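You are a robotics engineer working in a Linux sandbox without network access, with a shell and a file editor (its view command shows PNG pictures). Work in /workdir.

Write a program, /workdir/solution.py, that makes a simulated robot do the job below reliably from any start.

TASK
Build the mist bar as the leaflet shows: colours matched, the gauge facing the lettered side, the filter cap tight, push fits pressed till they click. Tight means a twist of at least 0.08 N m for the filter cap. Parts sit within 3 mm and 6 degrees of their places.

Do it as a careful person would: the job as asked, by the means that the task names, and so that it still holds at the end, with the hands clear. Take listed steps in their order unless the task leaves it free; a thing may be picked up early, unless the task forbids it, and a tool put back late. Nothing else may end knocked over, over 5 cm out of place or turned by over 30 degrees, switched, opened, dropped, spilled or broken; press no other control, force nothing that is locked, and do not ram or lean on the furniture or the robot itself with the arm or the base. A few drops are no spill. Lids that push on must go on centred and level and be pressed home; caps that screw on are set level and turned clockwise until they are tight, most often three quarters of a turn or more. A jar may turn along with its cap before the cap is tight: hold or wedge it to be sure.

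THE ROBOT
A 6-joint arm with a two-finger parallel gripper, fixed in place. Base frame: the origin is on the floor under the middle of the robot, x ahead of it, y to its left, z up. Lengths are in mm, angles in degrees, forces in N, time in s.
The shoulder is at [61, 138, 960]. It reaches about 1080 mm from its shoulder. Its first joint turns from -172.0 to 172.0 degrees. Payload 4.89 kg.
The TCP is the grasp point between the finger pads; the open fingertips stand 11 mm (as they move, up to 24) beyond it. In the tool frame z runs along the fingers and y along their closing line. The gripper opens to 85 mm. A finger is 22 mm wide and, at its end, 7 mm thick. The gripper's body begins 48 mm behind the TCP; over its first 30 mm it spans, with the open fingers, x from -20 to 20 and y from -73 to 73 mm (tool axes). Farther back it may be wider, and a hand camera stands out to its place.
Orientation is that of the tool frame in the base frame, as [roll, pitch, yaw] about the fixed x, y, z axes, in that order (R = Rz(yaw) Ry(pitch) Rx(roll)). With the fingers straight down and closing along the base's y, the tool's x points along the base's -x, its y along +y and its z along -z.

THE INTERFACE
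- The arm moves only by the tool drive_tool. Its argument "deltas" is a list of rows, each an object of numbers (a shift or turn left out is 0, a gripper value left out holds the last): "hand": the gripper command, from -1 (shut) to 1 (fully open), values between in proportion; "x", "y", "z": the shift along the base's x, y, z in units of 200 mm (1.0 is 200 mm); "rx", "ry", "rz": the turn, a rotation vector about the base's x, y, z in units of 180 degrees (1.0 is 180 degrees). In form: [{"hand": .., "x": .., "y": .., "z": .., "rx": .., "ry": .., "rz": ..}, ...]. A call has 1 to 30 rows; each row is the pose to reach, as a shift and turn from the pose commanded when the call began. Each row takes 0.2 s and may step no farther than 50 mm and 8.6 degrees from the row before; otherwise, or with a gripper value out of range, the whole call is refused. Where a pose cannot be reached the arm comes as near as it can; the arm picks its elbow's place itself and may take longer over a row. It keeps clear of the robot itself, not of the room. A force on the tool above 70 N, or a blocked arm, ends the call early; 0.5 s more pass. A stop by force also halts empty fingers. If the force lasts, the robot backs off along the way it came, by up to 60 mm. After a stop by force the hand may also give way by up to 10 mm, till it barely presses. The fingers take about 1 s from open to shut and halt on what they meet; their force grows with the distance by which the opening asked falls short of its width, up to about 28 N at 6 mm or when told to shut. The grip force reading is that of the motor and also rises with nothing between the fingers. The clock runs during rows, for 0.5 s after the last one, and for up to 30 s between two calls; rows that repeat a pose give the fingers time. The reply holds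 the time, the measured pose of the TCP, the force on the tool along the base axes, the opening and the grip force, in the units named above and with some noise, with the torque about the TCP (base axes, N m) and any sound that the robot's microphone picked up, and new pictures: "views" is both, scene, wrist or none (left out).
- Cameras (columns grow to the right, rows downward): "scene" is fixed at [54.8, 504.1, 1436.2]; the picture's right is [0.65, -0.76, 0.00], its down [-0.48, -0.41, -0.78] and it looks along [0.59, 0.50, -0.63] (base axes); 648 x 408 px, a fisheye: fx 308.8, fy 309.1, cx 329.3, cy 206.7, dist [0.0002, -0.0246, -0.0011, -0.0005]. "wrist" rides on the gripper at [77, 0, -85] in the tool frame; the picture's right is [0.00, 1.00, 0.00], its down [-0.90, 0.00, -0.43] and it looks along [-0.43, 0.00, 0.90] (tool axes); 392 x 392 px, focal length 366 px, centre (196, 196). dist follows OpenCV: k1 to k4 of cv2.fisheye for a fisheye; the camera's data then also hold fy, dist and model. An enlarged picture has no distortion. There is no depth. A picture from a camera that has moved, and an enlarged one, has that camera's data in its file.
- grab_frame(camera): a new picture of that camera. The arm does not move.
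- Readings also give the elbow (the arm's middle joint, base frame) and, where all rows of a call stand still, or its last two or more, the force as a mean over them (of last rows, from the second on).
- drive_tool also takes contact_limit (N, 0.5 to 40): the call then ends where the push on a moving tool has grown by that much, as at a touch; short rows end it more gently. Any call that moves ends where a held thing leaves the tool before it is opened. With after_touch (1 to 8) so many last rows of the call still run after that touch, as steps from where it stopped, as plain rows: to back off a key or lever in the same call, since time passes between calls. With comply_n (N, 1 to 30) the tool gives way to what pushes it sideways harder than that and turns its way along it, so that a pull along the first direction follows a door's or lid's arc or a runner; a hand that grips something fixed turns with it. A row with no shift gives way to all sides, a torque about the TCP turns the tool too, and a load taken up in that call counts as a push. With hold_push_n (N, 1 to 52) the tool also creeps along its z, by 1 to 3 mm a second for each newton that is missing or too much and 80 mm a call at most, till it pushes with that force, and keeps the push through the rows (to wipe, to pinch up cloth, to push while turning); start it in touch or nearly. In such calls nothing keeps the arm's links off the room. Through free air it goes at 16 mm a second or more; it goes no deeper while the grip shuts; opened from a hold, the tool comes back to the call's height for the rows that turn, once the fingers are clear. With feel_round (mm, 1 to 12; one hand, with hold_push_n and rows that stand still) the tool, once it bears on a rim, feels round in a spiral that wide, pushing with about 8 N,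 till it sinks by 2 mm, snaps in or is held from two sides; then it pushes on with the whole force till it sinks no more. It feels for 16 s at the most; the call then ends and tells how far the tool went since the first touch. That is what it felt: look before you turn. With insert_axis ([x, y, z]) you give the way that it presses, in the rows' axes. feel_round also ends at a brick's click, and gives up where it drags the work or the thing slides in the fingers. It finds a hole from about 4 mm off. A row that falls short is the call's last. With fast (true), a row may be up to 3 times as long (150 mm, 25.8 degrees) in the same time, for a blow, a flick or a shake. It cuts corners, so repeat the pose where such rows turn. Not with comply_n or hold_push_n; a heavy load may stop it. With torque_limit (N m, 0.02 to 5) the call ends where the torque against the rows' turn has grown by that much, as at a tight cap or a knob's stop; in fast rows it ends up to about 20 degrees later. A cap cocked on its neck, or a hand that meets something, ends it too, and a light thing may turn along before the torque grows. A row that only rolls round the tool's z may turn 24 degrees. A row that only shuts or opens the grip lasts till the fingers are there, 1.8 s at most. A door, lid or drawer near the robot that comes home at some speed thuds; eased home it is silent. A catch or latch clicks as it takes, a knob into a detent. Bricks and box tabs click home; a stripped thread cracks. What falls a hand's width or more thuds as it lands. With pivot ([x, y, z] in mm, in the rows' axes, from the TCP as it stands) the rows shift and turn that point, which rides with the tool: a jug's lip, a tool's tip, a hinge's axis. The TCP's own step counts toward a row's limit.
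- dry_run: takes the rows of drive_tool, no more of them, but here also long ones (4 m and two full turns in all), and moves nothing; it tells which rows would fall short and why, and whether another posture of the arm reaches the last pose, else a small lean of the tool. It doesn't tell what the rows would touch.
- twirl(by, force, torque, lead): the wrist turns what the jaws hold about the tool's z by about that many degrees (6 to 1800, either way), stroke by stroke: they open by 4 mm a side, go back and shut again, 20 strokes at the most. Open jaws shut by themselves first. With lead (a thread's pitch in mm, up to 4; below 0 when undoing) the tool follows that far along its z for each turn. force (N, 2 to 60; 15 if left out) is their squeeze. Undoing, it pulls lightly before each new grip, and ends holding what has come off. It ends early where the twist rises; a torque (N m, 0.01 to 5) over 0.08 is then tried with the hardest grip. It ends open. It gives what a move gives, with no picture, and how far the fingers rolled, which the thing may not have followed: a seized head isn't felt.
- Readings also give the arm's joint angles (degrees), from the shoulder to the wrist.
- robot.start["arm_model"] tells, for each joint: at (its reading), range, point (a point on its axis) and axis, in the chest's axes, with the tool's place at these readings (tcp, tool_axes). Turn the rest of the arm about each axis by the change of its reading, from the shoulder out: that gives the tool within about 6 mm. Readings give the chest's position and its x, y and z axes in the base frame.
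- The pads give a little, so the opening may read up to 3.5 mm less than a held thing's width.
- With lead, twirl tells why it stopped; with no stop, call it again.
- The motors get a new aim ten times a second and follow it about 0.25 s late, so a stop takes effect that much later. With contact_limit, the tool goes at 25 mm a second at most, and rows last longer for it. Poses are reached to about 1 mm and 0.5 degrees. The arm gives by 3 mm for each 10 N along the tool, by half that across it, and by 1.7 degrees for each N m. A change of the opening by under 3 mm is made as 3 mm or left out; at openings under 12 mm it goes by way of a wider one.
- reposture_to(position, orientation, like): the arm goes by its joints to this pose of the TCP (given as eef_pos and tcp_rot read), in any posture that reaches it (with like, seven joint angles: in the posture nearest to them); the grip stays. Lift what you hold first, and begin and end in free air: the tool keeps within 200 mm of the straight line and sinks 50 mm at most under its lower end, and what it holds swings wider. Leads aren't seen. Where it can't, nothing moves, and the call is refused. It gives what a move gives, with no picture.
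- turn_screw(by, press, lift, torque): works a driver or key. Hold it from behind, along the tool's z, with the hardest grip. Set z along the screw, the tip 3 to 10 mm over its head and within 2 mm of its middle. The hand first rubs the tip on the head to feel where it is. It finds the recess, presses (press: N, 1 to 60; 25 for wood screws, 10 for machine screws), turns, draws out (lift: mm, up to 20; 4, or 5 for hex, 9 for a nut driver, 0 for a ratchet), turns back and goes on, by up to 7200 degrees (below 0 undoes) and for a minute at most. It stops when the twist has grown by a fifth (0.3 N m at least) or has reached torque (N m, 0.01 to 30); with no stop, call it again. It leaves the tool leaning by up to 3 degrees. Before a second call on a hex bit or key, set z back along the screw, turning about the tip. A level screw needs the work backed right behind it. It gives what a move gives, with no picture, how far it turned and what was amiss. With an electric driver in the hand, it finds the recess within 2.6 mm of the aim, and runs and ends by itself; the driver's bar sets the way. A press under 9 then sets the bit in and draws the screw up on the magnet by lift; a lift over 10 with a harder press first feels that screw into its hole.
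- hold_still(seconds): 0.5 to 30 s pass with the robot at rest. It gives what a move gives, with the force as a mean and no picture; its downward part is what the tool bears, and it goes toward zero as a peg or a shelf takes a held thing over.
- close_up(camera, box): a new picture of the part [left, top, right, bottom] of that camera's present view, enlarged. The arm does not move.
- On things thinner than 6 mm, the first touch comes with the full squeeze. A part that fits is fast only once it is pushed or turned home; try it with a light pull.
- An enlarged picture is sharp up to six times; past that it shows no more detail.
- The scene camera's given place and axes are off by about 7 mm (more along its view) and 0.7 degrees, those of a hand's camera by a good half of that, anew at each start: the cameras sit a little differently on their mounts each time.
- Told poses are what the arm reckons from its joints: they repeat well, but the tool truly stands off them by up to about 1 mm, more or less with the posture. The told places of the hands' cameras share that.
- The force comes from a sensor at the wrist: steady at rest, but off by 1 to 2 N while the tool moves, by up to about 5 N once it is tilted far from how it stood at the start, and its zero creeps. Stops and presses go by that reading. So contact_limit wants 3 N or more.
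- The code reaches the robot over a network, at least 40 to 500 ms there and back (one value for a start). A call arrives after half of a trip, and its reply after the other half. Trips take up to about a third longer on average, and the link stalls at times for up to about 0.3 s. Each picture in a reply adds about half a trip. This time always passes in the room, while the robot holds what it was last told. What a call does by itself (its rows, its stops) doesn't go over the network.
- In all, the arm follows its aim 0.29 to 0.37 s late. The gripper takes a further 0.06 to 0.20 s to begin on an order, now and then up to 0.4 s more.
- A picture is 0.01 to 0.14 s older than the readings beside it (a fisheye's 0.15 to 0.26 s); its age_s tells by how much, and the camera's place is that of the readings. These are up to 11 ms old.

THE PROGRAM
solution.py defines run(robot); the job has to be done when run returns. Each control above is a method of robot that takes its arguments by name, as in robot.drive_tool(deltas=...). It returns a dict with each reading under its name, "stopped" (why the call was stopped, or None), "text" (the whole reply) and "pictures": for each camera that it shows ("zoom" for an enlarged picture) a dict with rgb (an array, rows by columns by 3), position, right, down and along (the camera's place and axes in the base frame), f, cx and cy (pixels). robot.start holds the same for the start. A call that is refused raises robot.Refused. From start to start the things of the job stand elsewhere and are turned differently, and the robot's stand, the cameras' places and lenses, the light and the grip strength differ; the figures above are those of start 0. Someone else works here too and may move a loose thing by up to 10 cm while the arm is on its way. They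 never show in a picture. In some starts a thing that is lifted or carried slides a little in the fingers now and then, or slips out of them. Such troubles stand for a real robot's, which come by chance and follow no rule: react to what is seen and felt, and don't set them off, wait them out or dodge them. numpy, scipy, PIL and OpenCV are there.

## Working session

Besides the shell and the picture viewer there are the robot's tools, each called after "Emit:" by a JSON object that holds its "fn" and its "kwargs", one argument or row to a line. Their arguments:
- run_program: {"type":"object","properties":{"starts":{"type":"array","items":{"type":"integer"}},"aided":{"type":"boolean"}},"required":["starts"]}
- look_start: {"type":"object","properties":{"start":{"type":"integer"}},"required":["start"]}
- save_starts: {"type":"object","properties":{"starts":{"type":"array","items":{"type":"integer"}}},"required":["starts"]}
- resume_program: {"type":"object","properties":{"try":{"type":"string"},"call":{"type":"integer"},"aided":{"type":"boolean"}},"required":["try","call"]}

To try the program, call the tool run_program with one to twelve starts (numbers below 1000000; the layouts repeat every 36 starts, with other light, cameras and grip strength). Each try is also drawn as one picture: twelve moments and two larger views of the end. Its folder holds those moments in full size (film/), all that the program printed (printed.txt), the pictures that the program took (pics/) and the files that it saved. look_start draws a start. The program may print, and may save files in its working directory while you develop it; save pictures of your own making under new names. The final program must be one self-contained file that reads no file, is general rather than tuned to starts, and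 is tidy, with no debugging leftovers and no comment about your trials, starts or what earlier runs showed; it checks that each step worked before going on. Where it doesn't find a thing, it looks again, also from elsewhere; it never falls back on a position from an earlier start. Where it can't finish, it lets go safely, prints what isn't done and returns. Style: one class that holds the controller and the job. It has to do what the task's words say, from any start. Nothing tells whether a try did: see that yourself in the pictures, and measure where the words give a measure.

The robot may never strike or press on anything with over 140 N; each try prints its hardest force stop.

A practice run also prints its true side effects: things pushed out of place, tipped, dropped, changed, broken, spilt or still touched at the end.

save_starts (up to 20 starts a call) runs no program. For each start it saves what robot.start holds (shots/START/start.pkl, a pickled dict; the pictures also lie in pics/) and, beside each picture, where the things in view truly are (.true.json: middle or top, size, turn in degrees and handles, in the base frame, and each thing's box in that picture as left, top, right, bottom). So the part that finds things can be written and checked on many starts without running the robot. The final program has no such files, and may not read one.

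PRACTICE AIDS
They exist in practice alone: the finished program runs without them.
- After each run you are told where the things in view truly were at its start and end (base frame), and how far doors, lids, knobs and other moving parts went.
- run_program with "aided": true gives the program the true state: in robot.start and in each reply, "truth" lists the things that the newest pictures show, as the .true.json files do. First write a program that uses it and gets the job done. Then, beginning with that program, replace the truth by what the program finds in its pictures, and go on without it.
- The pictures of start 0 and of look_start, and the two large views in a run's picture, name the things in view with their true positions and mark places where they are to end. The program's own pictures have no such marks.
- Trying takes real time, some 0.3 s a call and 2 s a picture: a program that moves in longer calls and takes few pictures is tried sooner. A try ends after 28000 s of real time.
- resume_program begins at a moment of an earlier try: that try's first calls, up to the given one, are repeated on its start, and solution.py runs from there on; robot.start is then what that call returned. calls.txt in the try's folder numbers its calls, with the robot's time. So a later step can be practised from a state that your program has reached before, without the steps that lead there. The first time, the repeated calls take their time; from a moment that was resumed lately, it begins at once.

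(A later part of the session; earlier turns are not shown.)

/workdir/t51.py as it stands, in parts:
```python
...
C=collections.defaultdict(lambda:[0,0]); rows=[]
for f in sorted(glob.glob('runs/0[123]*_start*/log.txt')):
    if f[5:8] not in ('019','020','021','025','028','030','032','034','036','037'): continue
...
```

```bash
cd /workdir && cat src/b2_plan.py; cat src/dev_log.py
```

```text
# ---------------------------------------------------------------- choosing grasps

def raised(T, height):
    return shift(z=height) @ T


def in_batches(function, poses):
    return np.concatenate([function(poses[k:k + 100]) for k in range(0, len(poses), 100)] + [np.zeros(0)])


def lookalikes(part, T):
    """The poses in which the part looks as it does at T; a round part's begin with its y level."""
    first = np.degrees(np.arctan2(T[2, 1], T[2, 0])) if part.step < 45 else 0
    flips = [np.eye(4)] + [end_over_end(part.shape)] * part.reversible
    return np.array([T @ turn(z=first + spin) @ flip for spin in range(0, 360, part.step) for flip in flips])


def pinches(part, T):
    """Grasps from above in any direction: good enough to take the part out of a tight or a far place."""
    thing, heading, grasps = part.shape, np.degrees(np.arctan2(T[1, 2], T[0, 2])), []
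    for along, yaw, lean in product((-0.35, 0, 0.35), range(0, 360, 15), (-40, -20, 0, 20, 40)):
        anchor = apply(T, thing.centre + along * thing.radius * UP)
        frame = inverse(T) @ shift(*anchor) @ turn(z=heading + yaw) @ turn(y=lean) @ DOWN
        points = apply(inverse(frame), thing.skin[::3])
        for side, depth in product((-8, -5, 0, 5, 8), (3, 5.5)):
            inside = np.minimum(PAD_HALF_WIDTH - abs(points[:, 0] - side), depth - points[:, 2])
            under, inside = points[inside > 0], inside[inside > 0]
            if len(under) < 20:
                continue
            low, high = under[:, 1].min(), under[:, 1].max()
            touches = [under[:, 1] < low + 0.4, under[:, 1] > high - 0.4]
            hold = min(inside[touch].max() for touch in touches)
            a, b = (under[touch].mean(0) for touch in touches)
            askew, width = length((a - b)[::2]) / (high - low), round(high - low)
            if hold > 2.4 and askew < 0.45 and 14 < width < FULL_GAP - 7:
                grasps.append(Record(pose=frame @ shift(side, (low + high) / 2, depth - fingertip(width)), width=width,
                                     cost=2 + 6 / hold + 6 * askew, rough=True))
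    return grasps


def hand_cost(tools, width, without, within):
    """What it costs to open and shut the hand at these poses (inf where it can't), and how wide to open it.

    The terrain is given without the part and with it.
    """
    q = np.nan_to_num(arm(tools)[0])
    tilt, skew = angle(tools[:, :3, 2], -UP), abs(angle(tools[:, :3, 1], UP) - 90)
    cost = (tilt / 45) ** 2 + skew / 12 + (q[:, 5] / 150) ** 4 + np.maximum(25 - q[:, 2], 0) / 15
    free = np.flatnonzero((tilt < 72) & (skew < 33) & reachable(tools) & reachable(raised(tools, 55)))
    free = free[arm_headroom(without, tools[free]) > 0]
    shut = hand_points(width)
    for points in (shut[::41], shut[::7], shut):
        free = free[in_batches(lambda T: headroom(without, 'near', T, points), tools[free]) > 1]
    best, opening = np.full(len(tools), np.inf), np.zeros(len(tools))
    for slack, surcharge in ((16, 0), (9, 1.0)):
        gap = min(width + slack, FULL_GAP)
        hand = hand_points(gap)
        room = in_batches(lambda T: headroom(within, 'near', T, hand), tools[free])
        index, room = free[room > 1], room[room > 1]
        margin = in_batches(lambda T: headroom(without, 'wide', T, hand), tools[index])
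        total = cost[index] + surcharge + np.maximum(4 - room, 0) / 3 + np.clip(1 - margin, 0, 2.5)
        better = total < best[index]
        best[index[better]], opening[index[better]] = total[better], gap
        free = free[best[free] > cost[free] + 1.0]
    return best, opening


def holds(part, grasps, T, board, things):
    """For each grasp, the best way to use it on the part at T: its cost, the part's pose and the opening."""
    without, within = terrain(board, things), terrain(board, things + [(part.shape, T)])
    poses, widths = lookalikes(part, T), np.array([grasp.width for grasp in grasps])
    tools = poses @ np.array([grasp.pose for grasp in grasps])[:, None]
    cost, opening = np.zeros((2,) + tools.shape[:2])
    for width in set(widths):
        group = widths == width
        results = hand_cost(tools[group].reshape(-1, 4, 4), width, without, within)
        cost[group], opening[group] = (result.reshape(-1, len(poses)) for result in results)
    best = cost.argmin(1)
    return Record(cost=cost.min(1), poses=poses[best], openings=opening[np.arange(len(best)), best])


def free_spots(land, near):
    """Two open places on the board, within easy reach and not far from a point."""
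    grid = plane_grid(land.board, *BOARD_HALF, 4)
    clear = np.pad(land.wide[cells(land.board, grid)] < land.board[2, 3] + 1, 1)
    room = 4 * cv2.distanceTransform(clear.astype(np.uint8), cv2.DIST_L2, 3)[1:-1, 1:-1]
    merit = np.minimum(room, 65) - abs(length(grid - SHOULDER) - 680) / 12 - length(grid - near) / 40
    merit[room < 38] -= 100
    first = grid.reshape(-1, 3)[merit.argmax()]
    merit[length(grid - first) < 150] = -np.inf
    return [first, grid.reshape(-1, 3)[merit.argmax()]]


def rake_stroke(part, T, land):
    """The first and last pose of the shut hand on top of the part, for drawing it into the open; or None."""
    skin, hand, strokes = apply(T, part.shape.skin[::7]).astype(np.float32), hand_points(0)[::3], []
    top = np.append(apply(T, part.shape.centre)[:2], skin[:, 2].max())
    home = free_spots(land, top)[0]
    for bearing in range(0, 360, 15):
        way = turn(z=bearing)[:3, 0]
        steps = np.array([shift(*distance * way) for distance in range(0, 29, 4)])
        blocked, tight = (np.maximum(-1 - headroom(land, layer, steps, skin), 0).sum() for layer in ('exact', 'wide'))
        for flip, lean in product((0, 180), (0, -15, 15, -30, 30)):
            tips = steps @ shift(*top - 6 * way) @ turn(z=bearing + flip) @ turn(x=lean) @ DOWN
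            tools = tips @ shift(z=-fingertip(0))
            room = np.minimum(headroom(land, 'near', tools, hand), arm_headroom(land, tools)).min()
            if room > 0 and reachable(tools).all():
                strokes.append((blocked + (tight + abs(lean) + length(top + 28 * way - home)) / 10, tools[[0, -1]]))
    return min(strokes, key=lambda stroke: stroke[0])[1] if strokes else None


def resting_poses(part, spot):
    """The ways in which the part can be laid down at the spot."""
    lying = [turn(z=azimuth(spot) + bearing) @ turn(x=side) for bearing in range(0, 360, 45)
             for side in ((90, -90) if part.step == 360 else (90,))]
    poses = [T @ shift(*-part.shape.centre) for T in lying + [np.eye(4)] * part.stands]
    return [shift(*spot - apply(T, part.shape.points)[:, 2].min() * UP) @ T for T in poses]


def next_hop(costs, grasp_costs):
    """From the first stop, the next stop and the grasp on the cheapest way to the last one, and that way's cost."""
    hops = costs[:, None] + costs + grasp_costs
    fares = hops.min(2) + 4
    rest = np.append(fares[:-1, -1], 0)
    for _ in range(2):
        rest = np.minimum(rest, (fares + rest).min(1))
    stop = 1 + (fares[0] + rest)[1:].argmin()
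    return stop, hops[0, stop].argmin(), fares[0, stop] + rest[stop]


def plan_move(part, T, seat, board, things, sockets, jitter):
    """The next move of a part on its way from T to its seat: a grasp, and where to put the part with it.

    On the way it may be laid on the board; the gauge may also stand loose in its port or in an empty socket.
    """
    def upright(places, first=0):
        return [place @ turn(z=spin) for place in places for spin in range(first, 360, 30) if part.shape is GAUGE]

    def cheapest(grasps, halts):
        stops = [T, *halts, goal]
        options = [holds(part, grasps, stop, board, things) for stop in stops]
        grasp_costs = np.array([grasp.cost for grasp in grasps]) + jitter(len(grasps))
        costs = np.array([option.cost for option in options])
        seated = [length((stop - seat)[:2, 3]) < 3 for stop in stops]
        costs[np.ix_(seated, [grasp.rough for grasp in grasps])] = np.inf
        stop, k, cost = next_hop(costs, grasp_costs)
        start, end = (Record(pose=o.poses[k], opening=o.openings[k]) for o in (options[0], options[stop]))
        return Record(grasp=grasps[k], start=start, end=end, cost=cost, final=stop == len(stops) - 1,
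                      on_manifold=seated[stop], useful=np.isfinite(costs).any(0))

    goal, in_port = raised(seat, part.short), upright([raised(seat, 1)], 30)
    plan = cheapest(part.grasps, [])
    if plan.cost > 13 and in_port:
        plan = cheapest(part.grasps, in_port)
    if plan.cost > 13:
        rough = pinches(part, T)
        costs = holds(part, rough, T, board, things).cost + [grasp.cost for grasp in rough]
        grasps = list(compress(part.grasps, plan.useful)) + [rough[k] for k in np.argsort(costs)[:120]]
        near, other = (resting_poses(part, spot) + in_port for spot in free_spots(terrain(board, things), T[:3, 3]))
        for halts, enough in ((near, 13 if plan.final else 20), (other, 20), (near + upright(sockets), 40)):
            if plan.cost > enough:
                plan = min(plan, cheapest(grasps, halts), key=lambda option: option.cost)
    return plan if np.isfinite(plan.cost) else None


import pickle, time, traceback, sys
LOG=open('log.txt','w'); FITS=[]; B=[None]; PICS=[]; HELD=[]
def log(*a): print('%6.1f'%B[0].reply['clock'],*a,file=LOG,flush=True)
def r1(v,n=1): return np.round(np.asarray(v,float),n).tolist()
def desc(T): return r1(np.r_[T[:3,3],np.degrees(np.arctan2(T[1,0],T[0,0])),angle(T[:3,2],UP)])
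def shapename(s):
    return next((n for n,p in PARTS.items() if p.shape is s),None) or next(n for n,v in globals().items() if v is s)
_mv=make_view
def make_view(picture,mount,gap):
    v=_mv(picture,mount,gap); d={k:x for k,x in picture.items() if k!='rgb'}; d['png']=cv2.imencode('.png',np.asarray(picture['rgb']))[1]; d['gap']=gap; d['tag']=B[0].reply['clock']; d['mount']=mount
    v.id=len(PICS); PICS.append(d); return v
_fit=fit
def fit(views,thing,start,leeway,reaches,land=None,mount=None):
    f=_fit(views,thing,start,leeway,reaches,land,mount); fr=sys._getframe(1); who=fr.f_code.co_name
    while who.startswith('<'): fr=fr.f_back; who=fr.f_code.co_name
    if who=='look_at_seat': who='seen_at_seat'
    if who=='measure_held': HELD.append((f,start))
    if who not in ('recognise','search_top') and not (who=='measure_held' and len(HELD)>1):
        FITS.append(dict(who=who,ids=[v.id for v in views],cams=[v.camera.copy() for v in views],masks=[cv2.imencode('.png',v.fingers)[1] for v in views],thing=shapename(thing),start=start,pose=f.pose,q=f.quality,leeway=leeway,reaches=reaches,clock=B[0].reply['clock'],things=[(shapename(s),T) for s,T in B[0].things()] if land is not None else None,board=B[0].board))
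        log('  fit#%d'%(len(FITS)-1),who,shapename(thing),'q%.2f'%f.quality,'shown %d'%f.shown,'d',r1(apply(f.pose,thing.centre)-apply(start,thing.centre)),'rot',r1(rotation_between(start,f.pose)))
    return f
_rec=recognise
def recognise(views,part,point,bench,land,things):
    f=_rec(views,part,point,bench,land,things)
    log('  rec',part.name,'q%.2f c%.2f m%d'%(f.quality,f.cover,f.merit),r1(apply(f.pose,part.shape.centre)),'tilt %d'%angle(f.pose[:3,2],UP),'pics',[v.id for v in views]); return f
class Spy:
    def __init__(s,r): s.r=r; s.start=r.start; s.Refused=r.Refused; s.n=0
    def __getattr__(s,n):
        def call(**k):
            s.n+=1; reply=getattr(s.r,n)(**k); t=reply['text']
            odd=[l for l in t.splitlines() if l.startswith(('heard','stopped')) or 'out of reach' in l or 'felt' in l or 'rolled' in l]
            if odd or 'feel_round' in k: log('    call',s.n,n,'|'.join(odd)[:300] if 'feel_round' not in k else t[-400:].replace('\n','|'),'F',r1(reply['contact_force']),'gap',reply['finger_gap'])
            return reply
        return call
def wrap(name,show=lambda s,a,r:r):
    f=getattr(MistBarBuilder,name)
    def g(s,*a,**k):
        r=f(s,*a,**k)
        try: log('[%d]'%s.robot.n,name,*[x.name for x in a if hasattr(x,'name')],show(s,a,r))
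        except Exception as e: log(name,'logerr',e)
        return r
    setattr(MistBarBuilder,name,g)
def showplan(s,a,p):
    if p is None: return None
    tl=[angle((e.pose@p.grasp.pose)[:3,2],-UP) for e in (p.start,p.end)]
    return 'tilt %d>%d w%.0f cost%.1f/%.1f open %d,%d %s'%(*tl,p.grasp.width,p.grasp.cost,p.cost,p.start.opening,p.end.opening,'final' if p.final else 'port' if p.on_manifold else 'halt %s'%desc(p.end.pose))
STATES={}
def snap(s,a,r):
    STATES[s.robot.n]={k:(dict(v) if isinstance(v,dict) else list(v) if isinstance(v,list) else v) for k,v in vars(s).items() if k in('opening','mount','board','bench','manifold','loose','mounted','sockets')}
    dump(); return r
def dump(): pickle.dump(dict(pics=PICS,fits=FITS,states=STATES),open('data.pkl','wb'))
for n in ('put_away','rake','make_room','search_top','find_bench','search','pick','tighten','confirm','straighten','find_manifold','insert','fit_in','lay_down'): wrap(n)
wrap('add',snap); wrap('get_bearings',lambda s,a,r:(snap(s,a,r),[p.name for p in s.missing()]))
wrap('calibrate',lambda s,a,r:(r,desc(s.manifold),r1(s.mount[:3,3]),r1(rotation_between(np.eye(4),s.mount),2)))
wrap('plan',showplan); wrap('lower',lambda s,a,r:(r1(r),'F',r1(s.force()),'gap',s.reply['finger_gap']))
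wrap('nudge',lambda s,a,r:('z',r1(s.reply['eef_pos']),'F',r1(s.force())))
wrap('ease_in',lambda s,a,r:r1(r)); wrap('carry',lambda s,a,r:(r[0],'left at',r1(apply(inverse(s.manifold),r[1]))))
wrap('look_at_seat',lambda s,a,r:None if r is None else 'lean %.1f'%angle(r[:3,2],UP)); wrap('has_room'); wrap('set_aside',lambda s,a,r:r1(s.reply['eef_pos'])+r1(s.reply['tcp_rot'])); wrap('secure',snap)
def showheld(s,a,r):
    K=HELD[0][1]; T=s.held.pose; q=[round(f.quality,2) for f,_ in HELD]; FITS[-1]['pose']=T; k=[i for i,(f,_) in enumerate(HELD) if f.pose is T]; HELD.clear()
    return r,'#%d'%(len(FITS)-1),'q0 %.2f'%q[0],'best',k,[q[i] for i in k] or max(q),'tip',r1((T-K)[:3,3]),'rot',r1(rotation_between(K,T))
wrap('measure_held',showheld); wrap('carry',snap)
def run(robot):
    b=B[0]=MistBarBuilder(Spy(robot)); t0=time.process_time()
    try:
        if RESUME:
            b.robot.start=dict(robot.start,pictures={'wrist':dict(f=RESUME[2],cx=196,cy=196,rgb=np.zeros((392,392,3)))})
            vars(b).update(pickle.load(open(RESUME[0],'rb'))['states'][RESUME[1]]); b.robot.n=RESUME[1]
            b.get_bearings=lambda:True; _add=b.add; b.add=lambda p: p.name in b.mounted or _add(p)
        b.build()
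        if not RESUME:
            out=[]
            for n in [n for n in b.mounted if 'nozzle' in n]:
                b.mounted.remove(n); T=b.look_at_seat(PARTS[n]); b.mounted.append(n); out.append(None if T is None else r1(angle(T[:3,2],UP)))
            print('final leans',out)
    except Exception: traceback.print_exc(); log(traceback.format_exc())
    log('end cpu %.0f'%(time.process_time()-t0)); dump()
RESUME=None
```

```bash
cd /workdir && for f in runs/0[234]*_start*/log.txt; do grep -H -A3 'left the tool' $f | grep -E 'left the tool|left at|set_aside' | sed 's/runs\///; s/\/log.txt//; s/the commanded pose is now the measured one//' | cut -c1-170; done | head -120
```

```text
020_start242: 563.3     call 186 drive_tool stopped in row 16: the held thing left the tool;  F [1.4, 0.7, 1.1] gap 0.0
020_start242- 570.7 [188] carry red riser (False, 'left at', [126.0, 14.9, 42.4])
020_start243: 545.7     call 174 drive_tool stopped in row 9: the held thing left the tool;  F [1.1, -1.4, -0.1] gap 0.0
020_start243- 551.5 [176] carry red riser (False, 'left at', [196.8, 16.9, 40.9])
020_start243: 596.2     call 190 drive_tool stopped in row 5: the held thing left the tool;  F [0.6, -0.6, -1.2] gap 0.0
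020_start243- 601.3 [192] carry red riser (False, 'left at', [169.9, 5.0, 24.3])
021_start251: 932.8     call 356 drive_tool stopped in row 7: the held thing left the tool;  F [-2.1, 0.6, -0.2] gap 0.0
021_start277: 945.6     call 341 drive_tool stopped in row 6: the held thing left the tool;  F [-0.2, -0.3, 0.1] gap 27.6
025_start3027: 774.1     call 280 drive_tool stopped in row 5: the held thing left the tool;  F [0.0, 0.6, -0.1] gap 0.0
025_start3027- 779.4 [282] carry red nozzle (False, 'left at', [-177.4, -82.4, 59.8])
030_start3050: 743.8     call 240 drive_tool heard: snap|stopped in row 25: the held thing left the tool;  F [0.2, -1.1, 2.8] gap 0.0
030_start3050- 753.0 [242] carry blue riser (False, 'left at', [75.5, -0.0, 58.8])
030_start3051: 314.7     call 96 drive_tool stopped in row 7: the held thing left the tool;  F [-0.7, 0.0, -0.1] gap 0.0
030_start3051- 320.4 [98] carry filter cartridge (False, 'left at', [-326.0, -45.1, 49.3])
030_start3051: 372.6     call 113 drive_tool stopped in row 4: the held thing left the tool;  F [-0.7, 0.3, -0.1] gap 0.0
030_start3051- 377.3 [115] carry filter cartridge (False, 'left at', [-364.5, -61.8, 49.0])
030_start3051: 826.8     call 269 drive_tool stopped in row 11: the held thing left the tool;  F [-0.4, 0.0, 0.2] gap 0.0
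030_start3051- 833.1 [271] carry blue riser (False, 'left at', [156.0, -5.7, 57.1])
032_start3055:1025.5     call 350 drive_tool heard: thud|stopped in row 7: the held thing left the tool;  F [-0.6, 0.6, 0.1] gap 0.0
032_start3055-1031.2 [352] carry blue nozzle (False, 'left at', [168.9, -84.6, 85.2])
032_start3059: 792.0     call 273 drive_tool stopped in row 14: the held thing left the tool;  F [-0.3, -0.3, 0.1] gap 0.0
032_start3059- 795.8 [273] set_aside [541.8, 488.8, 900.9, 177.6, 21.4, -137.9]
032_start3059- 799.0 [275] carry blue riser (False, 'left at', [-163.0, -17.8, 108.7])
032_start3063: 824.5     call 290 drive_tool heard: thud|stopped in row 6: the held thing left the tool;  F [-0.4, -1.6, 0.6] gap 0.0
032_start3063- 829.7 [292] carry red nozzle (False, 'left at', [-59.0, 101.5, 63.0])
033_start3059: 881.0     call 324 drive_tool stopped in row 6: the held thing left the tool;  F [0.9, -0.3, -0.8] gap 0.0
033_start3059- 882.8 [324] set_aside [842.0, 205.1, 852.6, -180.0, -14.6, -177.5]
033_start3059- 886.0 [326] carry blue riser (False, 'left at', [249.7, -6.9, 56.1])
034_start3067: 983.8     call 350 drive_tool stopped in row 5: the held thing left the tool;  F [-0.7, -0.9, 0.8] gap 0.0
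034_start3067- 985.2 [350] set_aside [830.8, 409.7, 853.5, -179.9, 15.2, -158.6]
034_start3067- 988.5 [352] carry blue riser (False, 'left at', [283.7, -13.5, 56.7])
034_start3067:1028.4     call 366 drive_tool stopped in row 4: the held thing left the tool;  F [-0.7, -0.7, 1.3] gap 0.0
034_start3067-1029.8 [366] set_aside [855.0, 385.8, 846.7, 177.8, 16.0, 163.4]
034_start3067-1033.2 [368] carry blue riser (False, 'left at', [317.2, -14.4, 56.2])
034_start3070: 305.6     call 95 drive_tool stopped in row 8: the held thing left the tool;  F [-0.2, 0.6, 2.0] gap 0.0
034_start3071: 585.7     call 188 drive_tool stopped in row 5: the held thing left the tool;  F [0.8, -0.4, -1.3] gap 0.0
034_start3071- 587.3 [188] set_aside [695.4, 296.5, 838.2, -179.1, -28.0, -117.3]
034_start3071- 590.5 [190] carry red riser (False, 'left at', [162.0, -78.9, 44.1])
034_start3072:1002.7     call 393 drive_tool stopped in row 10: the held thing left the tool;  F [0.6, -0.1, -0.1] gap 0.0
034_start3072-1005.2 [393] set_aside [423.7, 746.1, 788.0, -179.8, 0.2, -116.6]
034_start3072-1008.5 [395] carry gauge (False, 'left at', [-323.3, -76.6, 3.1])
036_start3079: 761.0     call 286 drive_tool heard: thud|stopped in row 15: the held thing left the tool;  F [2.1, 0.4, 0.7] gap 0.0
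036_start3079- 764.6 [286] set_aside [781.4, 337.0, 873.9, 154.6, 22.5, -162.0]
036_start3079- 768.0 [288] carry red nozzle (False, 'left at', [162.4, -31.9, 89.9])
036_start3081: 839.1     call 310 drive_tool stopped in row 13: the held thing left the tool;  F [0.3, -0.1, 0.4] gap 0.0
036_start3081- 842.4 [310] set_aside [496.3, 637.8, 791.1, 176.7, 5.7, -140.9]
036_start3081- 846.1 [312] carry yellow nozzle (False, 'left at', [-215.9, -93.4, 1.9])
037_start3081:1006.6     call 366 drive_tool stopped in row 3: the held thing left the tool;  F [-0.3, 0.2, 0.3] gap 0.0
037_start3081-1007.5 [366] set_aside [568.9, 656.0, 792.3, -170.3, -4.0, -136.1]
037_start3081-1011.2 [368] carry yellow nozzle (False, 'left at', [-176.2, -29.5, 3.4])
039_start3083: 677.8     call 218 drive_tool stopped in row 10: the held thing left the tool;  F [-0.7, 0.1, 1.4] gap 0.0
039_start3083- 680.7 [218] set_aside [750.8, 330.1, 844.0, -179.9, 0.2, -177.3]
039_start3083- 684.5 [220] carry yellow riser (False, 'left at', [113.9, 0.4, 50.5])
039_start3089: 581.0     call 187 drive_tool stopped in row 16: the held thing left the tool;  F [-0.1, 0.7, -0.2] gap 0.0
039_start3089- 584.9 [187] set_aside [650.9, 392.3, 833.1, 145.4, -22.3, -167.8]
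039_start3089- 588.8 [189] carry red riser (False, 'left at', [-5.1, -37.0, 43.2])
039_start3089: 777.9     call 266 drive_tool stopped in row 10: the held thing left the tool;  F [-0.2, 0.6, -0.8] gap 0.0
039_start3089- 780.4 [266] set_aside [807.9, 305.7, 854.3, -179.7, 15.3, -170.7]
039_start3089- 784.0 [268] carry blue riser (False, 'left at', [189.7, -58.4, 56.1])
039_start3091: 636.6     call 211 drive_tool stopped in row 9: the held thing left the tool;  F [-1.0, 2.9, -0.1] gap 0.0
039_start3091- 639.0 [211] set_aside [723.8, 451.3, 834.4, 147.9, -37.8, 169.7]
039_start3091- 642.2 [213] carry red riser (False, 'left at', [136.4, -66.8, 45.1])
040_start3094: 983.2     call 378 drive_tool heard: thud, thud|stopped in row 7: the held thing left the tool;  F [-1.4, -1.7, -1.2] gap 5.3
040_start3094- 985.3 [378] set_aside [261.9, 538.6, 918.4, -177.8, 44.3, 163.9]
040_start3095: 838.0     call 280 drive_tool stopped in row 8: the held thing left the tool;  F [-0.9, 0.5, -1.0] gap 0.0
040_start3095- 840.4 [280] set_aside [817.6, 201.0, 791.7, 180.0, 0.3, 137.1]
040_start3095- 844.1 [282] carry red nozzle (False, 'left at', [241.3, -27.2, 4.1])
040_start3095: 894.1     call 296 drive_tool stopped in row 18: the held thing left the tool;  F [0.6, 0.9, 0.4] gap 0.0
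040_start3095- 898.5 [296] set_aside [612.3, 474.3, 871.6, -178.9, -25.4, 152.5]
040_start3095- 902.0 [298] carry red nozzle (False, 'left at', [-101.8, 10.5, 79.8])
```

```bash
cd /workdir && cat src/b_vision.py
```

```text
# ---------------------------------------------------------------- height map of the bench, in the board's frame

MAP_HALF = (680, 360)
# What stands beside and behind the board, as (left, right, front, height): the next tables, their load, the leaflet.
FURNITURE = [(445, np.inf, -np.inf, 40), (-np.inf, -520, -90, 200), (-260, 260, 290, 270), (-np.inf, -660, -90, 400),
             (660, np.inf, -90, 400)]


def cells(board, points):
    local = (points[..., :2] - board[:2, 3]) @ board[:2, :2]
    return tuple(np.clip(local[..., k] + MAP_HALF[k] + 0.5, 0, 2 * MAP_HALF[k] - 1).astype(np.intp) for k in (1, 0))


def spread_out(image, radius):
    return cv2.dilate(image, cv2.getStructuringElement(cv2.MORPH_ELLIPSE, (2 * radius + 1,) * 2))


def terrain(board, things):
    """Heights of the bench and of the (shape, pose) things: as they are, and with margins for hand and arm."""
    y, x = np.ogrid[-MAP_HALF[1]:MAP_HALF[1], -MAP_HALF[0]:MAP_HALF[0]]
    ground = np.where((abs(x) <= BOARD_HALF[0]) & (abs(y) <= BOARD_HALF[1]), 0, -BOARD_THICKNESS).astype(np.float32)
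    solids = np.full_like(ground, -100)
    for hx, hy, half, height in HOLDERS:
        solids[(abs(x - hx) <= half) & (abs(y - hy) <= half)] = height
    for thing, T in things:
        points = apply(T, thing.skin)
        np.maximum.at(solids, cells(board, points), (points[:, 2] - board[2, 3]).astype(np.float32))
    solids = cv2.morphologyEx(solids, cv2.MORPH_CLOSE, np.ones((3, 3), np.uint8))
    room = np.full_like(ground, -100)
    for left, right, front, height in FURNITURE:
        room[(x > left) & (x < right) & (y > front)] = height
    exact, level = np.maximum(ground, solids), np.float32(board[2, 3])
    near = np.maximum(spread_out(exact, 2), room)
    wide = np.maximum(np.maximum(spread_out(ground, 5), spread_out(solids, 6) + 4), room)
    return Record(board=board, exact=exact + level, near=near + level, wide=wide + level,
                  arm=cv2.dilate(near, np.ones((101, 101), np.uint8)) + level)


def headroom(land, layer, T, points):
    """The least height of the points, carried by the poses T, over a layer of the terrain."""
    placed = apply(T.astype(np.float32), points)
    return (placed[..., 2] - getattr(land, layer)[cells(land.board, placed)]).min(-1)


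def arm_headroom(land, T):
    points = np.nan_to_num(arm(T)[1])
    return (points[..., 2] - land.arm[cells(land.board, points)]).min(-1) - 62


def out_of_sight(land, points, eye):
    ray = points[:, None] + unit(eye - points)[:, None] * np.arange(1.5, 110, 2.0)[:, None]
    return (ray[..., 2] < land.exact[cells(land.board, ray)] - 1).any(1)


# ---------------------------------------------------------------- pictures

BOARD_HUES = np.array([0.2, 0.33])


def make_view(picture, mount, gap):
    axes = Rotation.from_matrix(np.column_stack([picture[k] for k in ('right', 'down', 'along')])).as_matrix()
    told, rgb = pose(picture['position'], axes), np.asarray(picture['rgb'], np.float32)
    smooth = cv2.GaussianBlur(rgb, (0, 0), 0.8)
    r, g, b = np.log(smooth + 25).transpose(2, 0, 1)
    view = Record(told=told, camera=told @ mount, f=picture['f'], centre=np.array([picture['cx'], picture['cy']]) - 0.5,
                  rgb=rgb, smooth=smooth, tint=np.dstack([r - g, g - b, g / 4]), size=np.array(rgb.shape[1::-1]))
    fingers = [apply(told @ inverse(CAMERA), np.array(list(product(*box)))) for box in hand_boxes(gap)[:6]]
    view.fingers = paint(view, fingers)
    return view


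def project(view, points):
    local = (points - view.camera[:3, 3]) @ view.camera[:3, :3]
    return local[..., :2] / np.maximum(local[..., 2:], 5.0) * view.f + view.centre


def on_plane(view, pixel, z):
    ray = view.camera[:3, :3] @ np.append((pixel - view.centre) / view.f, 1)
    return view.camera[:3, 3] + ray * (z - view.camera[2, 3]) / ray[2]


def scale_at(view, point):
    return view.f / ((point - view.camera[:3, 3]) @ view.camera[:3, 2])


def sample(image, pixels, outside=0.0):
    pixels = pixels.astype(np.float32)
    return cv2.remap(image, pixels[..., 0], pixels[..., 1], cv2.INTER_LINEAR, borderValue=(outside,) * 4)


def paint(view, clouds):
    """The part of the picture that the convex hulls of the point clouds cover."""
    mask = np.zeros(view.size[::-1], np.uint8)
    for cloud in clouds:
        hull = cv2.convexHull(np.round(project(view, cloud) * 8).astype(np.int32))
        cv2.fillConvexPoly(mask, hull, 1, shift=3)
    return mask


def silhouette(view, things):
    return paint(view, [apply(T, cloud) for thing, T in things for cloud, _ in thing.bands])


def plane_grid(frame, half_x, half_y, step):
    x, y = np.meshgrid(np.arange(-half_x, half_x + 1e-6, step), np.arange(-half_y, half_y + 1e-6, step))
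    return apply(frame, np.dstack([x, y, 0 * x]))


def ramp(value, no, yes):
    return np.clip(2 * (value - no) / (yes - no) - 1, -1, 1).astype(np.float32)


def hues(view):
    """Red over green and green over blue, as logarithms: shadows drop out of them."""
    r, g, b = np.log(view.smooth + 10).transpose(2, 0, 1)
    return np.dstack([r - g, g - b])


def evidence(view, colour, wood=BOARD_HUES):
    """For each pixel, from -1 to 1: does it show that colour?  The board's hues set the white balance."""
    rg, gb = (hues(view) - wood + BOARD_HUES).transpose(2, 0, 1)
    signs = {'red': [(rg - gb, 0.1, 0.45)],
             'blue': [(rg + gb, 0.08, -0.22)],
             'green': [(rg, -0.02, -0.25), (gb, -0.1, 0.05)],
             'yellow': [(gb, 0.45, 0.75), (rg, 0.65, 0.45)],
             'brass': [(gb, 0.38, 0.6), (rg, 0.7, 0.5)],
             'wood': [(rg + gb, 0.38, 0.48), (rg, 0.55, 0.45), (gb, 0.6, 0.5), (rg, 0.05, 0.12)],
             'grey': [(rg + gb, 0.48, 0.3), (rg + gb, -0.2, -0.02), (rg, -0.15, -0.05),
                      (view.smooth[..., 0], 254, 244)]}
    return np.min([ramp(*sign) for sign in signs[colour]], 0)


# ---------------------------------------------------------------- fitting outlines

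def buried(thing, points):
    hit = np.zeros(points.shape[:-1], bool)
    for s in thing.solids:
        q = apply(inverse(s.frame), points)
        radius = np.interp(np.arctan2(q[..., 1], q[..., 0]), s.bearings, s.radii, period=2 * np.pi)
        hit |= ((length(q[..., :2]) < radius * np.interp(q[..., 2], s.height, s.scale) - 0.3)
                & (q[..., 2] > s.height[0] + 0.2) & (q[..., 2] < s.height[-1] - 0.2))
    return hit


def outline(view, thing, T, land):
    """Which edge samples of the thing show in the view: silhouettes and seams that nothing hides."""
    eye = view.camera[:3, 3]
    sight = unit(apply(inverse(T), eye) - thing.points)
    left, right = (thing.left * sight).sum(1) > 0, (thing.right * sight).sum(1) > 0
    index = np.flatnonzero((left != right) | (left & thing.seam))
    pixels = project(view, apply(T, thing.points[index]))
    framed = ((pixels > 4) & (pixels < view.size - 5)).all(1)
    index, (columns, rows) = index[framed], np.round(pixels[framed]).astype(int).T
    index = index[view.fingers[rows, columns] == 0]
    rays = thing.points[index, None] + sight[index, None] * np.arange(0.7, 45, 1.2)[:, None]
    index = index[~buried(thing, rays).any(1)]
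    return index if land is None else index[~out_of_sight(land, apply(T, thing.points[index]), eye)]


def find_edges(view, thing, T, index, reach):
    """Looks across the outline, `reach` mm each way, for the edge that the picture shows."""
    points = apply(T, thing.points[index])
    pixels, scale = project(view, points), scale_at(view, points)
    along = unit(project(view, points + 0.1 * thing.tangents[index] @ T[:3, :3].T) - pixels)
    across = np.column_stack([along[:, 1], -along[:, 0]])
    width = max(reach * np.median(scale), 2.5)
    steps = np.arange(-width - 1, width + 1.01, 0.5)
    line = np.clip(pixels[:, None] + across[:, None] * steps[:, None], 0, view.size - 1)
    steps = steps[2:-2]
    contrast, sharp = (length(p[:, 4:] - p[:, :-4]) for p in (sample(view.tint, line), sample(view.rgb, line)))
    best = (contrast * np.exp(-0.5 * (steps / width) ** 2)).argmax(1)
    sharp *= abs(steps - steps[best][:, None]) < 2.1
    sharp = np.maximum(sharp - 0.6 * sharp.max(1, keepdims=True), 0) + 1e-9
    offset = (sharp * steps).sum(1) / sharp.sum(1)
    seen = contrast[np.arange(len(best)), best] > 0.04
    return Record(view=view, points=thing.points[index], pixels=pixels + across * offset[:, None],
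                  across=across / scale[:, None], weight=thing.span[index] * seen, span=thing.span[index])


def fit(views, thing, start, leeway, reaches, land=None, mount=None):
    """Moves a pose till the thing's outline lies on the edges in the views.

    `leeway` tells how far the start may be off (x, y, z and the turns about them).  With `mount`, the camera's
    seat on the hand is solved for too.  The quality is the share of the outline that lies on an edge.
    """
    centre = shift(*apply(start, thing.centre))
    leeway = np.array(list(leeway) + ([] if mount is None else [5, 5, 5, 0.6, 0.6, 0.6]), float)

    def settle(x):
        seat = None if mount is None else mount @ shift(*x[6:9]) @ turn(*x[9:])
        for view in views if mount is not None else ():
            view.camera = view.told @ seat
        return centre @ shift(*x[:3]) @ turn(*x[3:6]) @ inverse(centre) @ start, seat

    def misses(x):
        T = settle(x)[0]
        return np.concatenate([((project(e.view, apply(T, e.points)) - e.pixels) * e.across).sum(1) for e in edges])

    x, quality, shown = np.zeros(len(leeway)), 0.0, 0.0
    for reach in reaches:
        T = settle(x)[0]
        outlines = [(view, outline(view, thing, T, land)) for view in views]
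        edges = [find_edges(view, thing, T, index, reach) for view, index in outlines if len(index) > 5]
        if not edges:
            quality = 0.0
            break
        miss, weight = misses(x), np.concatenate([e.weight for e in edges])
        slope = np.stack([(misses(x + 0.01 * d) - miss) / 0.01 for d in np.eye(len(x))], 1)
        step, noise = np.zeros_like(x), 0.2 + 0.3 * reach
        for _ in range(4):
            trust = weight / noise ** 2 / (1 + ((miss + slope @ step) / (0.3 * reach)) ** 2)
            step = -np.linalg.solve(slope.T @ (slope * trust[:, None]) + np.diag(leeway ** -2.0),
                                    slope.T @ (trust * miss) + x / leeway ** 2)
        x, shown = x + step, sum(e.span.sum() for e in edges)
        quality = (weight * np.exp(-((miss + slope @ step) / (0.5 * reach)) ** 2)).sum() / shown
    T, seat = settle(x)
    return Record(pose=T, mount=seat, quality=quality, shown=shown)


# ---------------------------------------------------------------- finding things

def ring_match(image, step):
    """How well each place in a top view, `step` mm to the pixel, matches one of the manifold's rings."""
    distance = length(plane_grid(np.eye(4), 20, 20, step))
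    ring, around = (distance > 7) & (distance < 12.5), (distance > 16) & (distance < 20.5)
    return cv2.filter2D(image, -1, (ring / ring.sum() - around / around.sum()).astype(np.float32) / 2)


def spot_manifold(view, heights):
    """The likeliest manifold in the view: a red and a blue ring on a metal bar, level at one of the heights."""
    step, best = 2.5, Record(score=-np.inf)
    colours = [evidence(view, colour) for colour in ('red', 'blue')] + [ramp(abs(hues(view).sum(2)), 0.45, 0.15)]

    def ahead(image, yaw, x):
        offset = -x / step * turn(z=yaw)[:2, 0]
        return cv2.warpAffine(image, np.column_stack([np.eye(2), offset]), image.shape[::-1])

    for z in heights:
        grid = plane_grid(shift(*on_plane(view, view.size / 2, z)), 450, 450, step)
        red, blue, metal = (sample(image, project(view, grid), -1.0) for image in colours)
        red, blue, metal = ring_match(red, step), ring_match(blue, step), cv2.blur(metal, (7, 7))
        for yaw in range(0, 360, 3):
            score = (np.minimum(ahead(red, yaw, RINGS['red']), ahead(blue, yaw, RINGS['blue']))
                     + 0.1 * (metal + sum(ahead(metal, yaw, x) for x in (-50, 50, 100))))
            if score.max() > best.score:
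                origin = grid[np.unravel_index(score.argmax(), score.shape)]
                best = Record(score=score.max(), pose=shift(*origin) @ turn(z=yaw))
    return best


def sight_rings(views, manifold):
    """The manifold's pose and the camera's seat on the hand, roughly, from the middles of the red and blue rings."""
    sightings = []
    for view, colour in product(views, ('red', 'blue')):
        grid = plane_grid(manifold @ shift(x=RINGS[colour]), 50, 50, 1)
        match = ring_match(sample(evidence(view, colour), project(view, grid), -1.0), 1)
        if match.max() > 0.5:
            sightings.append((view, RINGS[colour], project(view, grid[match > match.max() - 0.02].mean(0))))

    def settle(x):
        return shift(*x[:3]) @ manifold @ turn(z=x[3]), shift(*x[4:7]) @ turn(*x[7:])

    def misses(x):
        (T, mount), offsets = settle(x), [x / (15, 15, 20, 4, 8, 8, 8, 1, 1, 1)]
        for view, along, pixel in sightings:
            view.camera = view.told @ mount
            offsets.append((project(view, (T @ shift(x=along))[:3, 3]) - pixel) / 2)
        return np.concatenate(offsets)

    return settle(least_squares(misses, np.zeros(10), loss='soft_l1').x)


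def spot_board(views, manifold):
    """The board under the manifold: the rectangle of its size that is lighter than what lies around it."""
    step, best = 3.0, Record(score=-1.0)
    half_x, half_y = (round(half / step) for half in BOARD_HALF)
    middle = manifold[:3, 3] - MANIFOLD_HEIGHT * UP
    for yaw in azimuth(middle) - 90 + np.arange(-45, 45, 1.0):
        frame = shift(*middle) @ turn(z=yaw)
        grid = plane_grid(frame, 660, 330, step)
        rises, count = np.zeros((2,) + grid.shape[:2], np.float32), 1e-3
        for view in views:
            light = sample(np.where(view.fingers, np.nan, 4 * view.tint[..., 2]), project(view, grid), np.nan)
            slopes = np.clip(np.gradient(light), -0.04, 0.04)
            rises, count = rises + np.nan_to_num(slopes), count + np.isfinite(slopes)
        long_sides = cv2.blur(rises[0] / count[0], (2 * half_x, 1))
        short_sides = cv2.blur(rises[1] / count[1], (1, 2 * half_y))
        score = (np.roll(long_sides, half_y, 0) - np.roll(long_sides, -half_y, 0)
                 + np.roll(short_sides, half_x, 1) - np.roll(short_sides, -half_x, 1)) / 0.16
        score, grid = (a[half_y:-half_y, half_x:-half_x] for a in (score, grid))
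        if score.max() > best.score:
            centre = grid[np.unravel_index(score.argmax(), score.shape)]
            best = Record(score=score.max(), pose=shift(*centre) @ turn(z=yaw))
    return best


def board_hues(views, board):
    grid = plane_grid(board, *BOARD_HALF, 5)
    seen = np.concatenate([sample(np.where((view.fingers | (view.smooth[..., 0] > 245))[..., None], np.nan, hues(view)),
                                  project(view, grid), np.nan).reshape(-1, 2) for view in views])
    return np.nanmedian(seen, 0)


def agreement(views, images, grid):
    """The mean of the images at the points of the grid, over the views that show them."""
    values = np.array([sample(image, project(view, grid), np.nan) for view, image in zip(views, images)])
    return np.nansum(values, 0) / (np.isfinite(values).sum(0) + 0.3)


def bench_outline(views, board, wood):
    """The corners of the wooden top round the board: the rectangle in which the wood ends most sharply."""
    images = [np.where(view.fingers, np.nan, evidence(view, 'wood', wood)) for view in views]
    best, step = Record(sharpness=-1.0), 2.0
    for yaw in np.arange(-12, 12.1, 0.5):
        frame = board @ shift(z=-BOARD_THICKNESS) @ turn(z=yaw)
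        reaches, sharpness = [], 0.0
        for side, (out, along) in enumerate([BOARD_HALF, BOARD_HALF[::-1]] * 2):
            strip = frame @ turn(z=90 * side) @ shift(x=out + SURROUND / 2)
            profile = agreement(views, images, plane_grid(strip, SURROUND / 2, along, step)).mean(0)
            drop = profile[:-4] - profile[4:]
            edge = np.append(drop > 0.2, True).argmax()
            reaches.append(out + step * (edge + 4))
            sharpness += drop.max() ** 2
        if sharpness > best.sharpness:
            right, far, left, near = reaches
            corners = np.array([(right, far, 0), (-left, far, 0), (-left, -near, 0), (right, -near, 0)])
            best = Record(sharpness=sharpness, corners=apply(frame, corners))
    return best.corners


def unexplained(view, bench, things):
    """Where the view shows the bench top, clear of the fingers and of the things that are known."""
    rim = np.concatenate([np.linspace(a, b, 12) for a, b in zip(bench.corners, np.roll(bench.corners, 1, 0))])
    rim = rim[(rim - view.camera[:3, 3]) @ view.camera[:3, 2] > 40]
    scale = scale_at(view, on_plane(view, view.size / 2, bench.board[2, 3]))
    taken = spread_out(silhouette(view, things) | view.fingers, 2 + int(2.5 * scale))
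    return (paint(view, [rim]) > 0) & (taken == 0)


def find_blobs(views, bench, things, colours):
    """Places on the bench where the views agree on a colour that the known things don't account for."""
    masks, blobs = [unexplained(view, bench, things) for view in views], []
    grids = [plane_grid(bench.board @ shift(z=z), *np.add(BOARD_HALF, SURROUND), 2) for z in (-4, 8, 20, 36, 52)]
    for colour in colours:
        images = [np.where(mask, evidence(view, colour, bench.wood), np.nan) for view, mask in zip(views, masks)]
        scores = np.array([cv2.GaussianBlur(agreement(views, images, grid), (0, 0), 2) for grid in grids])
        best = scores.max(0)
        for row, column in np.argwhere((best == spread_out(best, 8)) & (best > 0.05)):
            blobs.append(Record(colour=colour, score=best[row, column],
                                point=grids[scores[:, row, column].argmax()][row, column]))
    return sorted(blobs, key=lambda blob: -blob.score)


def coarse(view, images, point):
    """The view and its images at about a pixel to the mm."""
    size = np.maximum(view.size * min(1 / scale_at(view, point), 1), 32).astype(int)
    ratio = size[0] / view.size[0]
    small = Record(camera=view.camera, f=view.f * ratio, centre=(view.centre + 0.5) * ratio - 0.5, size=size)
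    return small, [cv2.resize(image, tuple(size), interpolation=cv2.INTER_AREA) for image in images]


def stencils(view, thing, T):
    body, brass = (paint(view, [apply(T, cloud[::3]) for cloud, material in thing.bands if material == wanted])
                   for wanted in ('body', 'brass'))
    return body.astype(np.float32), (brass > body).astype(np.float32)


def appraise(found, part, shots, board):
    """Adds to a fit how well it covers the part's colours, and its merit, which is less where it can't rest so."""
    layers = [pair for small, images in shots for pair in zip(images, stencils(small, part.shape, found.pose))]
    gain = sum((image * stencil).sum() for image, stencil in layers)
    found.cover = gain / (1 + sum((abs(image) * stencil).sum() for image, stencil in layers))
    points = apply(inverse(board) @ found.pose, part.shape.points)
    sunk = (np.where((abs(points[:, :2]) + 4 < BOARD_HALF).all(1), 0, -BOARD_THICKNESS) - points[:, 2]).max()
    upended = not part.stands and found.pose[2, 2] < -0.7
    found.merit, found.part = gain * (0.2 + found.quality) / max(1, sunk / 2, 10 * upended), part
    return found


def spill(found, shots):
    """From 0 to 1: how far the part's colour goes on around it, as it does with a patch of something bigger."""
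    around = []
    for small, (image, _) in shots:
        mask = sum(stencils(small, found.part.shape, found.pose)).astype(np.uint8)
        around += list(image[spread_out(mask, 7) > spread_out(mask, 2)])
    return min(1 + sum(around) / (1 + len(around)), 1)


def colour_shots(views, part, point, bench, things):
    masks = [unexplained(view, bench, things) for view in views]
    return [coarse(view, [mask * evidence(view, c, bench.wood) for c in (part.colour, 'brass')], point)
            for view, mask in zip(views, masks)]


def recognise(views, part, point, bench, land, things):
    """The pose near the point in which the part best explains the views: by its colours, then by its edges."""
    thing, shots = part.shape, colour_shots(views, part, point, bench, things)
    levels = bench.board[2, 3] + np.arange(-6, 72, 2.5)
    grid = np.concatenate([plane_grid(shift(*point[:2], z), 27, 27, 1.5) for z in levels])
    pixels, support = [project(small, grid) for small, _ in shots], land.wide[cells(land.board, grid)]

    def guess(T):
        score = 0
        for (small, images), at in zip(shots, pixels):
            masks = stencils(small, thing, shift(*on_plane(small, small.size // 2, point[2])) @ T)
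            x, y, w, h = cv2.boundingRect(sum(masks).astype(np.uint8))
            score += sample(sum(cv2.filter2D(image, -1, mask[y:y + h, x:x + w], anchor=(w // 2, h // 2),
                                             borderType=cv2.BORDER_CONSTANT)
                                for image, mask in zip(images, masks) if mask.any()),
                            at + (x + w // 2, y + h // 2) - small.size // 2)
        low = grid[..., 2] + apply(T, thing.points)[:, 2].min()
        score = np.where((low > bench.board[2, 3] - BOARD_THICKNESS - 3) & (low < support + 6), score, -np.inf)
        return score.max(), shift(*grid.reshape(-1, 3)[score.argmax()]) @ T

    fits = []
    for tilt, spin in product((0, 24, 48, 70, 90, 110, 132) + (156, 180) * part.stands, part.looks):
        bearings = np.linspace(0, 360, max(1, round(24 * np.sin(np.radians(tilt)))), endpoint=False)
        start = max((guess(turn(z=b) @ turn(y=tilt) @ turn(z=spin) @ shift(*-thing.centre)) for b in bearings),
                    key=lambda pair: pair[0])[1]
        starts = [start @ turn(z=phase) for phase in part.phases] + [start @ end_over_end(thing)] * (tilt == 90)
        fits += [fit(views, thing, T, (4, 4, 4, 15, 15, 15), (4, 3, 2, 1.2), land) for T in starts]
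    fits = sorted((appraise(found, part, shots, bench.board) for found in fits), key=lambda found: -found.merit)
    fits = [fit(views, thing, found.pose, (4, 4, 4, 15, 15, 15), (3, 2, 1.5, 1, 0.7), land) for found in fits[:3]]
    best = max((appraise(found, part, shots, bench.board) for found in fits), key=lambda found: found.merit)
    best.trust = (best.quality - 0.25 * spill(best, shots)) * (best.cover > 0.05)
    return best


def settled(thing, T, board):
    """The pose, set square on the board or the bench where it nearly is so."""
    up, centre = T[2, :3], shift(*thing.centre)
    square = unit(np.where(abs(up) < 0.09, 0, up))
    T = T @ centre @ turn(*np.degrees(np.cross(square, up))) @ inverse(centre)
    low = apply(T, thing.points)[:, 2].min() - board[2, 3]
    return next((shift(z=level - low) @ T for level in (0, -BOARD_THICKNESS) if abs(level - low) < 3), T)


def face_forward(gauge, views):
    """The gauge's pose with -y out of its face: the dial shows the needle's dark hub, the back is plain."""
    votes = 0.0
    for view, side in product(views, (1, -1)):
        face = gauge @ DIAL @ turn(x=90 * side) @ shift(z=9)
        facing = unit(view.camera[:3, 3] - face[:3, 3]) @ face[:3, 2]
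        light = 4 * sample(view.tint[..., 2], project(view, plane_grid(face, 9, 9, 0.5)))
        hub = (cv2.GaussianBlur(light, (0, 0), 5) - light)[11:-11, 11:-11].max()
        votes += side * max(facing, 0) * min(hub - 0.22, 0.2)
    return gauge if votes >= 0 else gauge @ turn(z=180)
```

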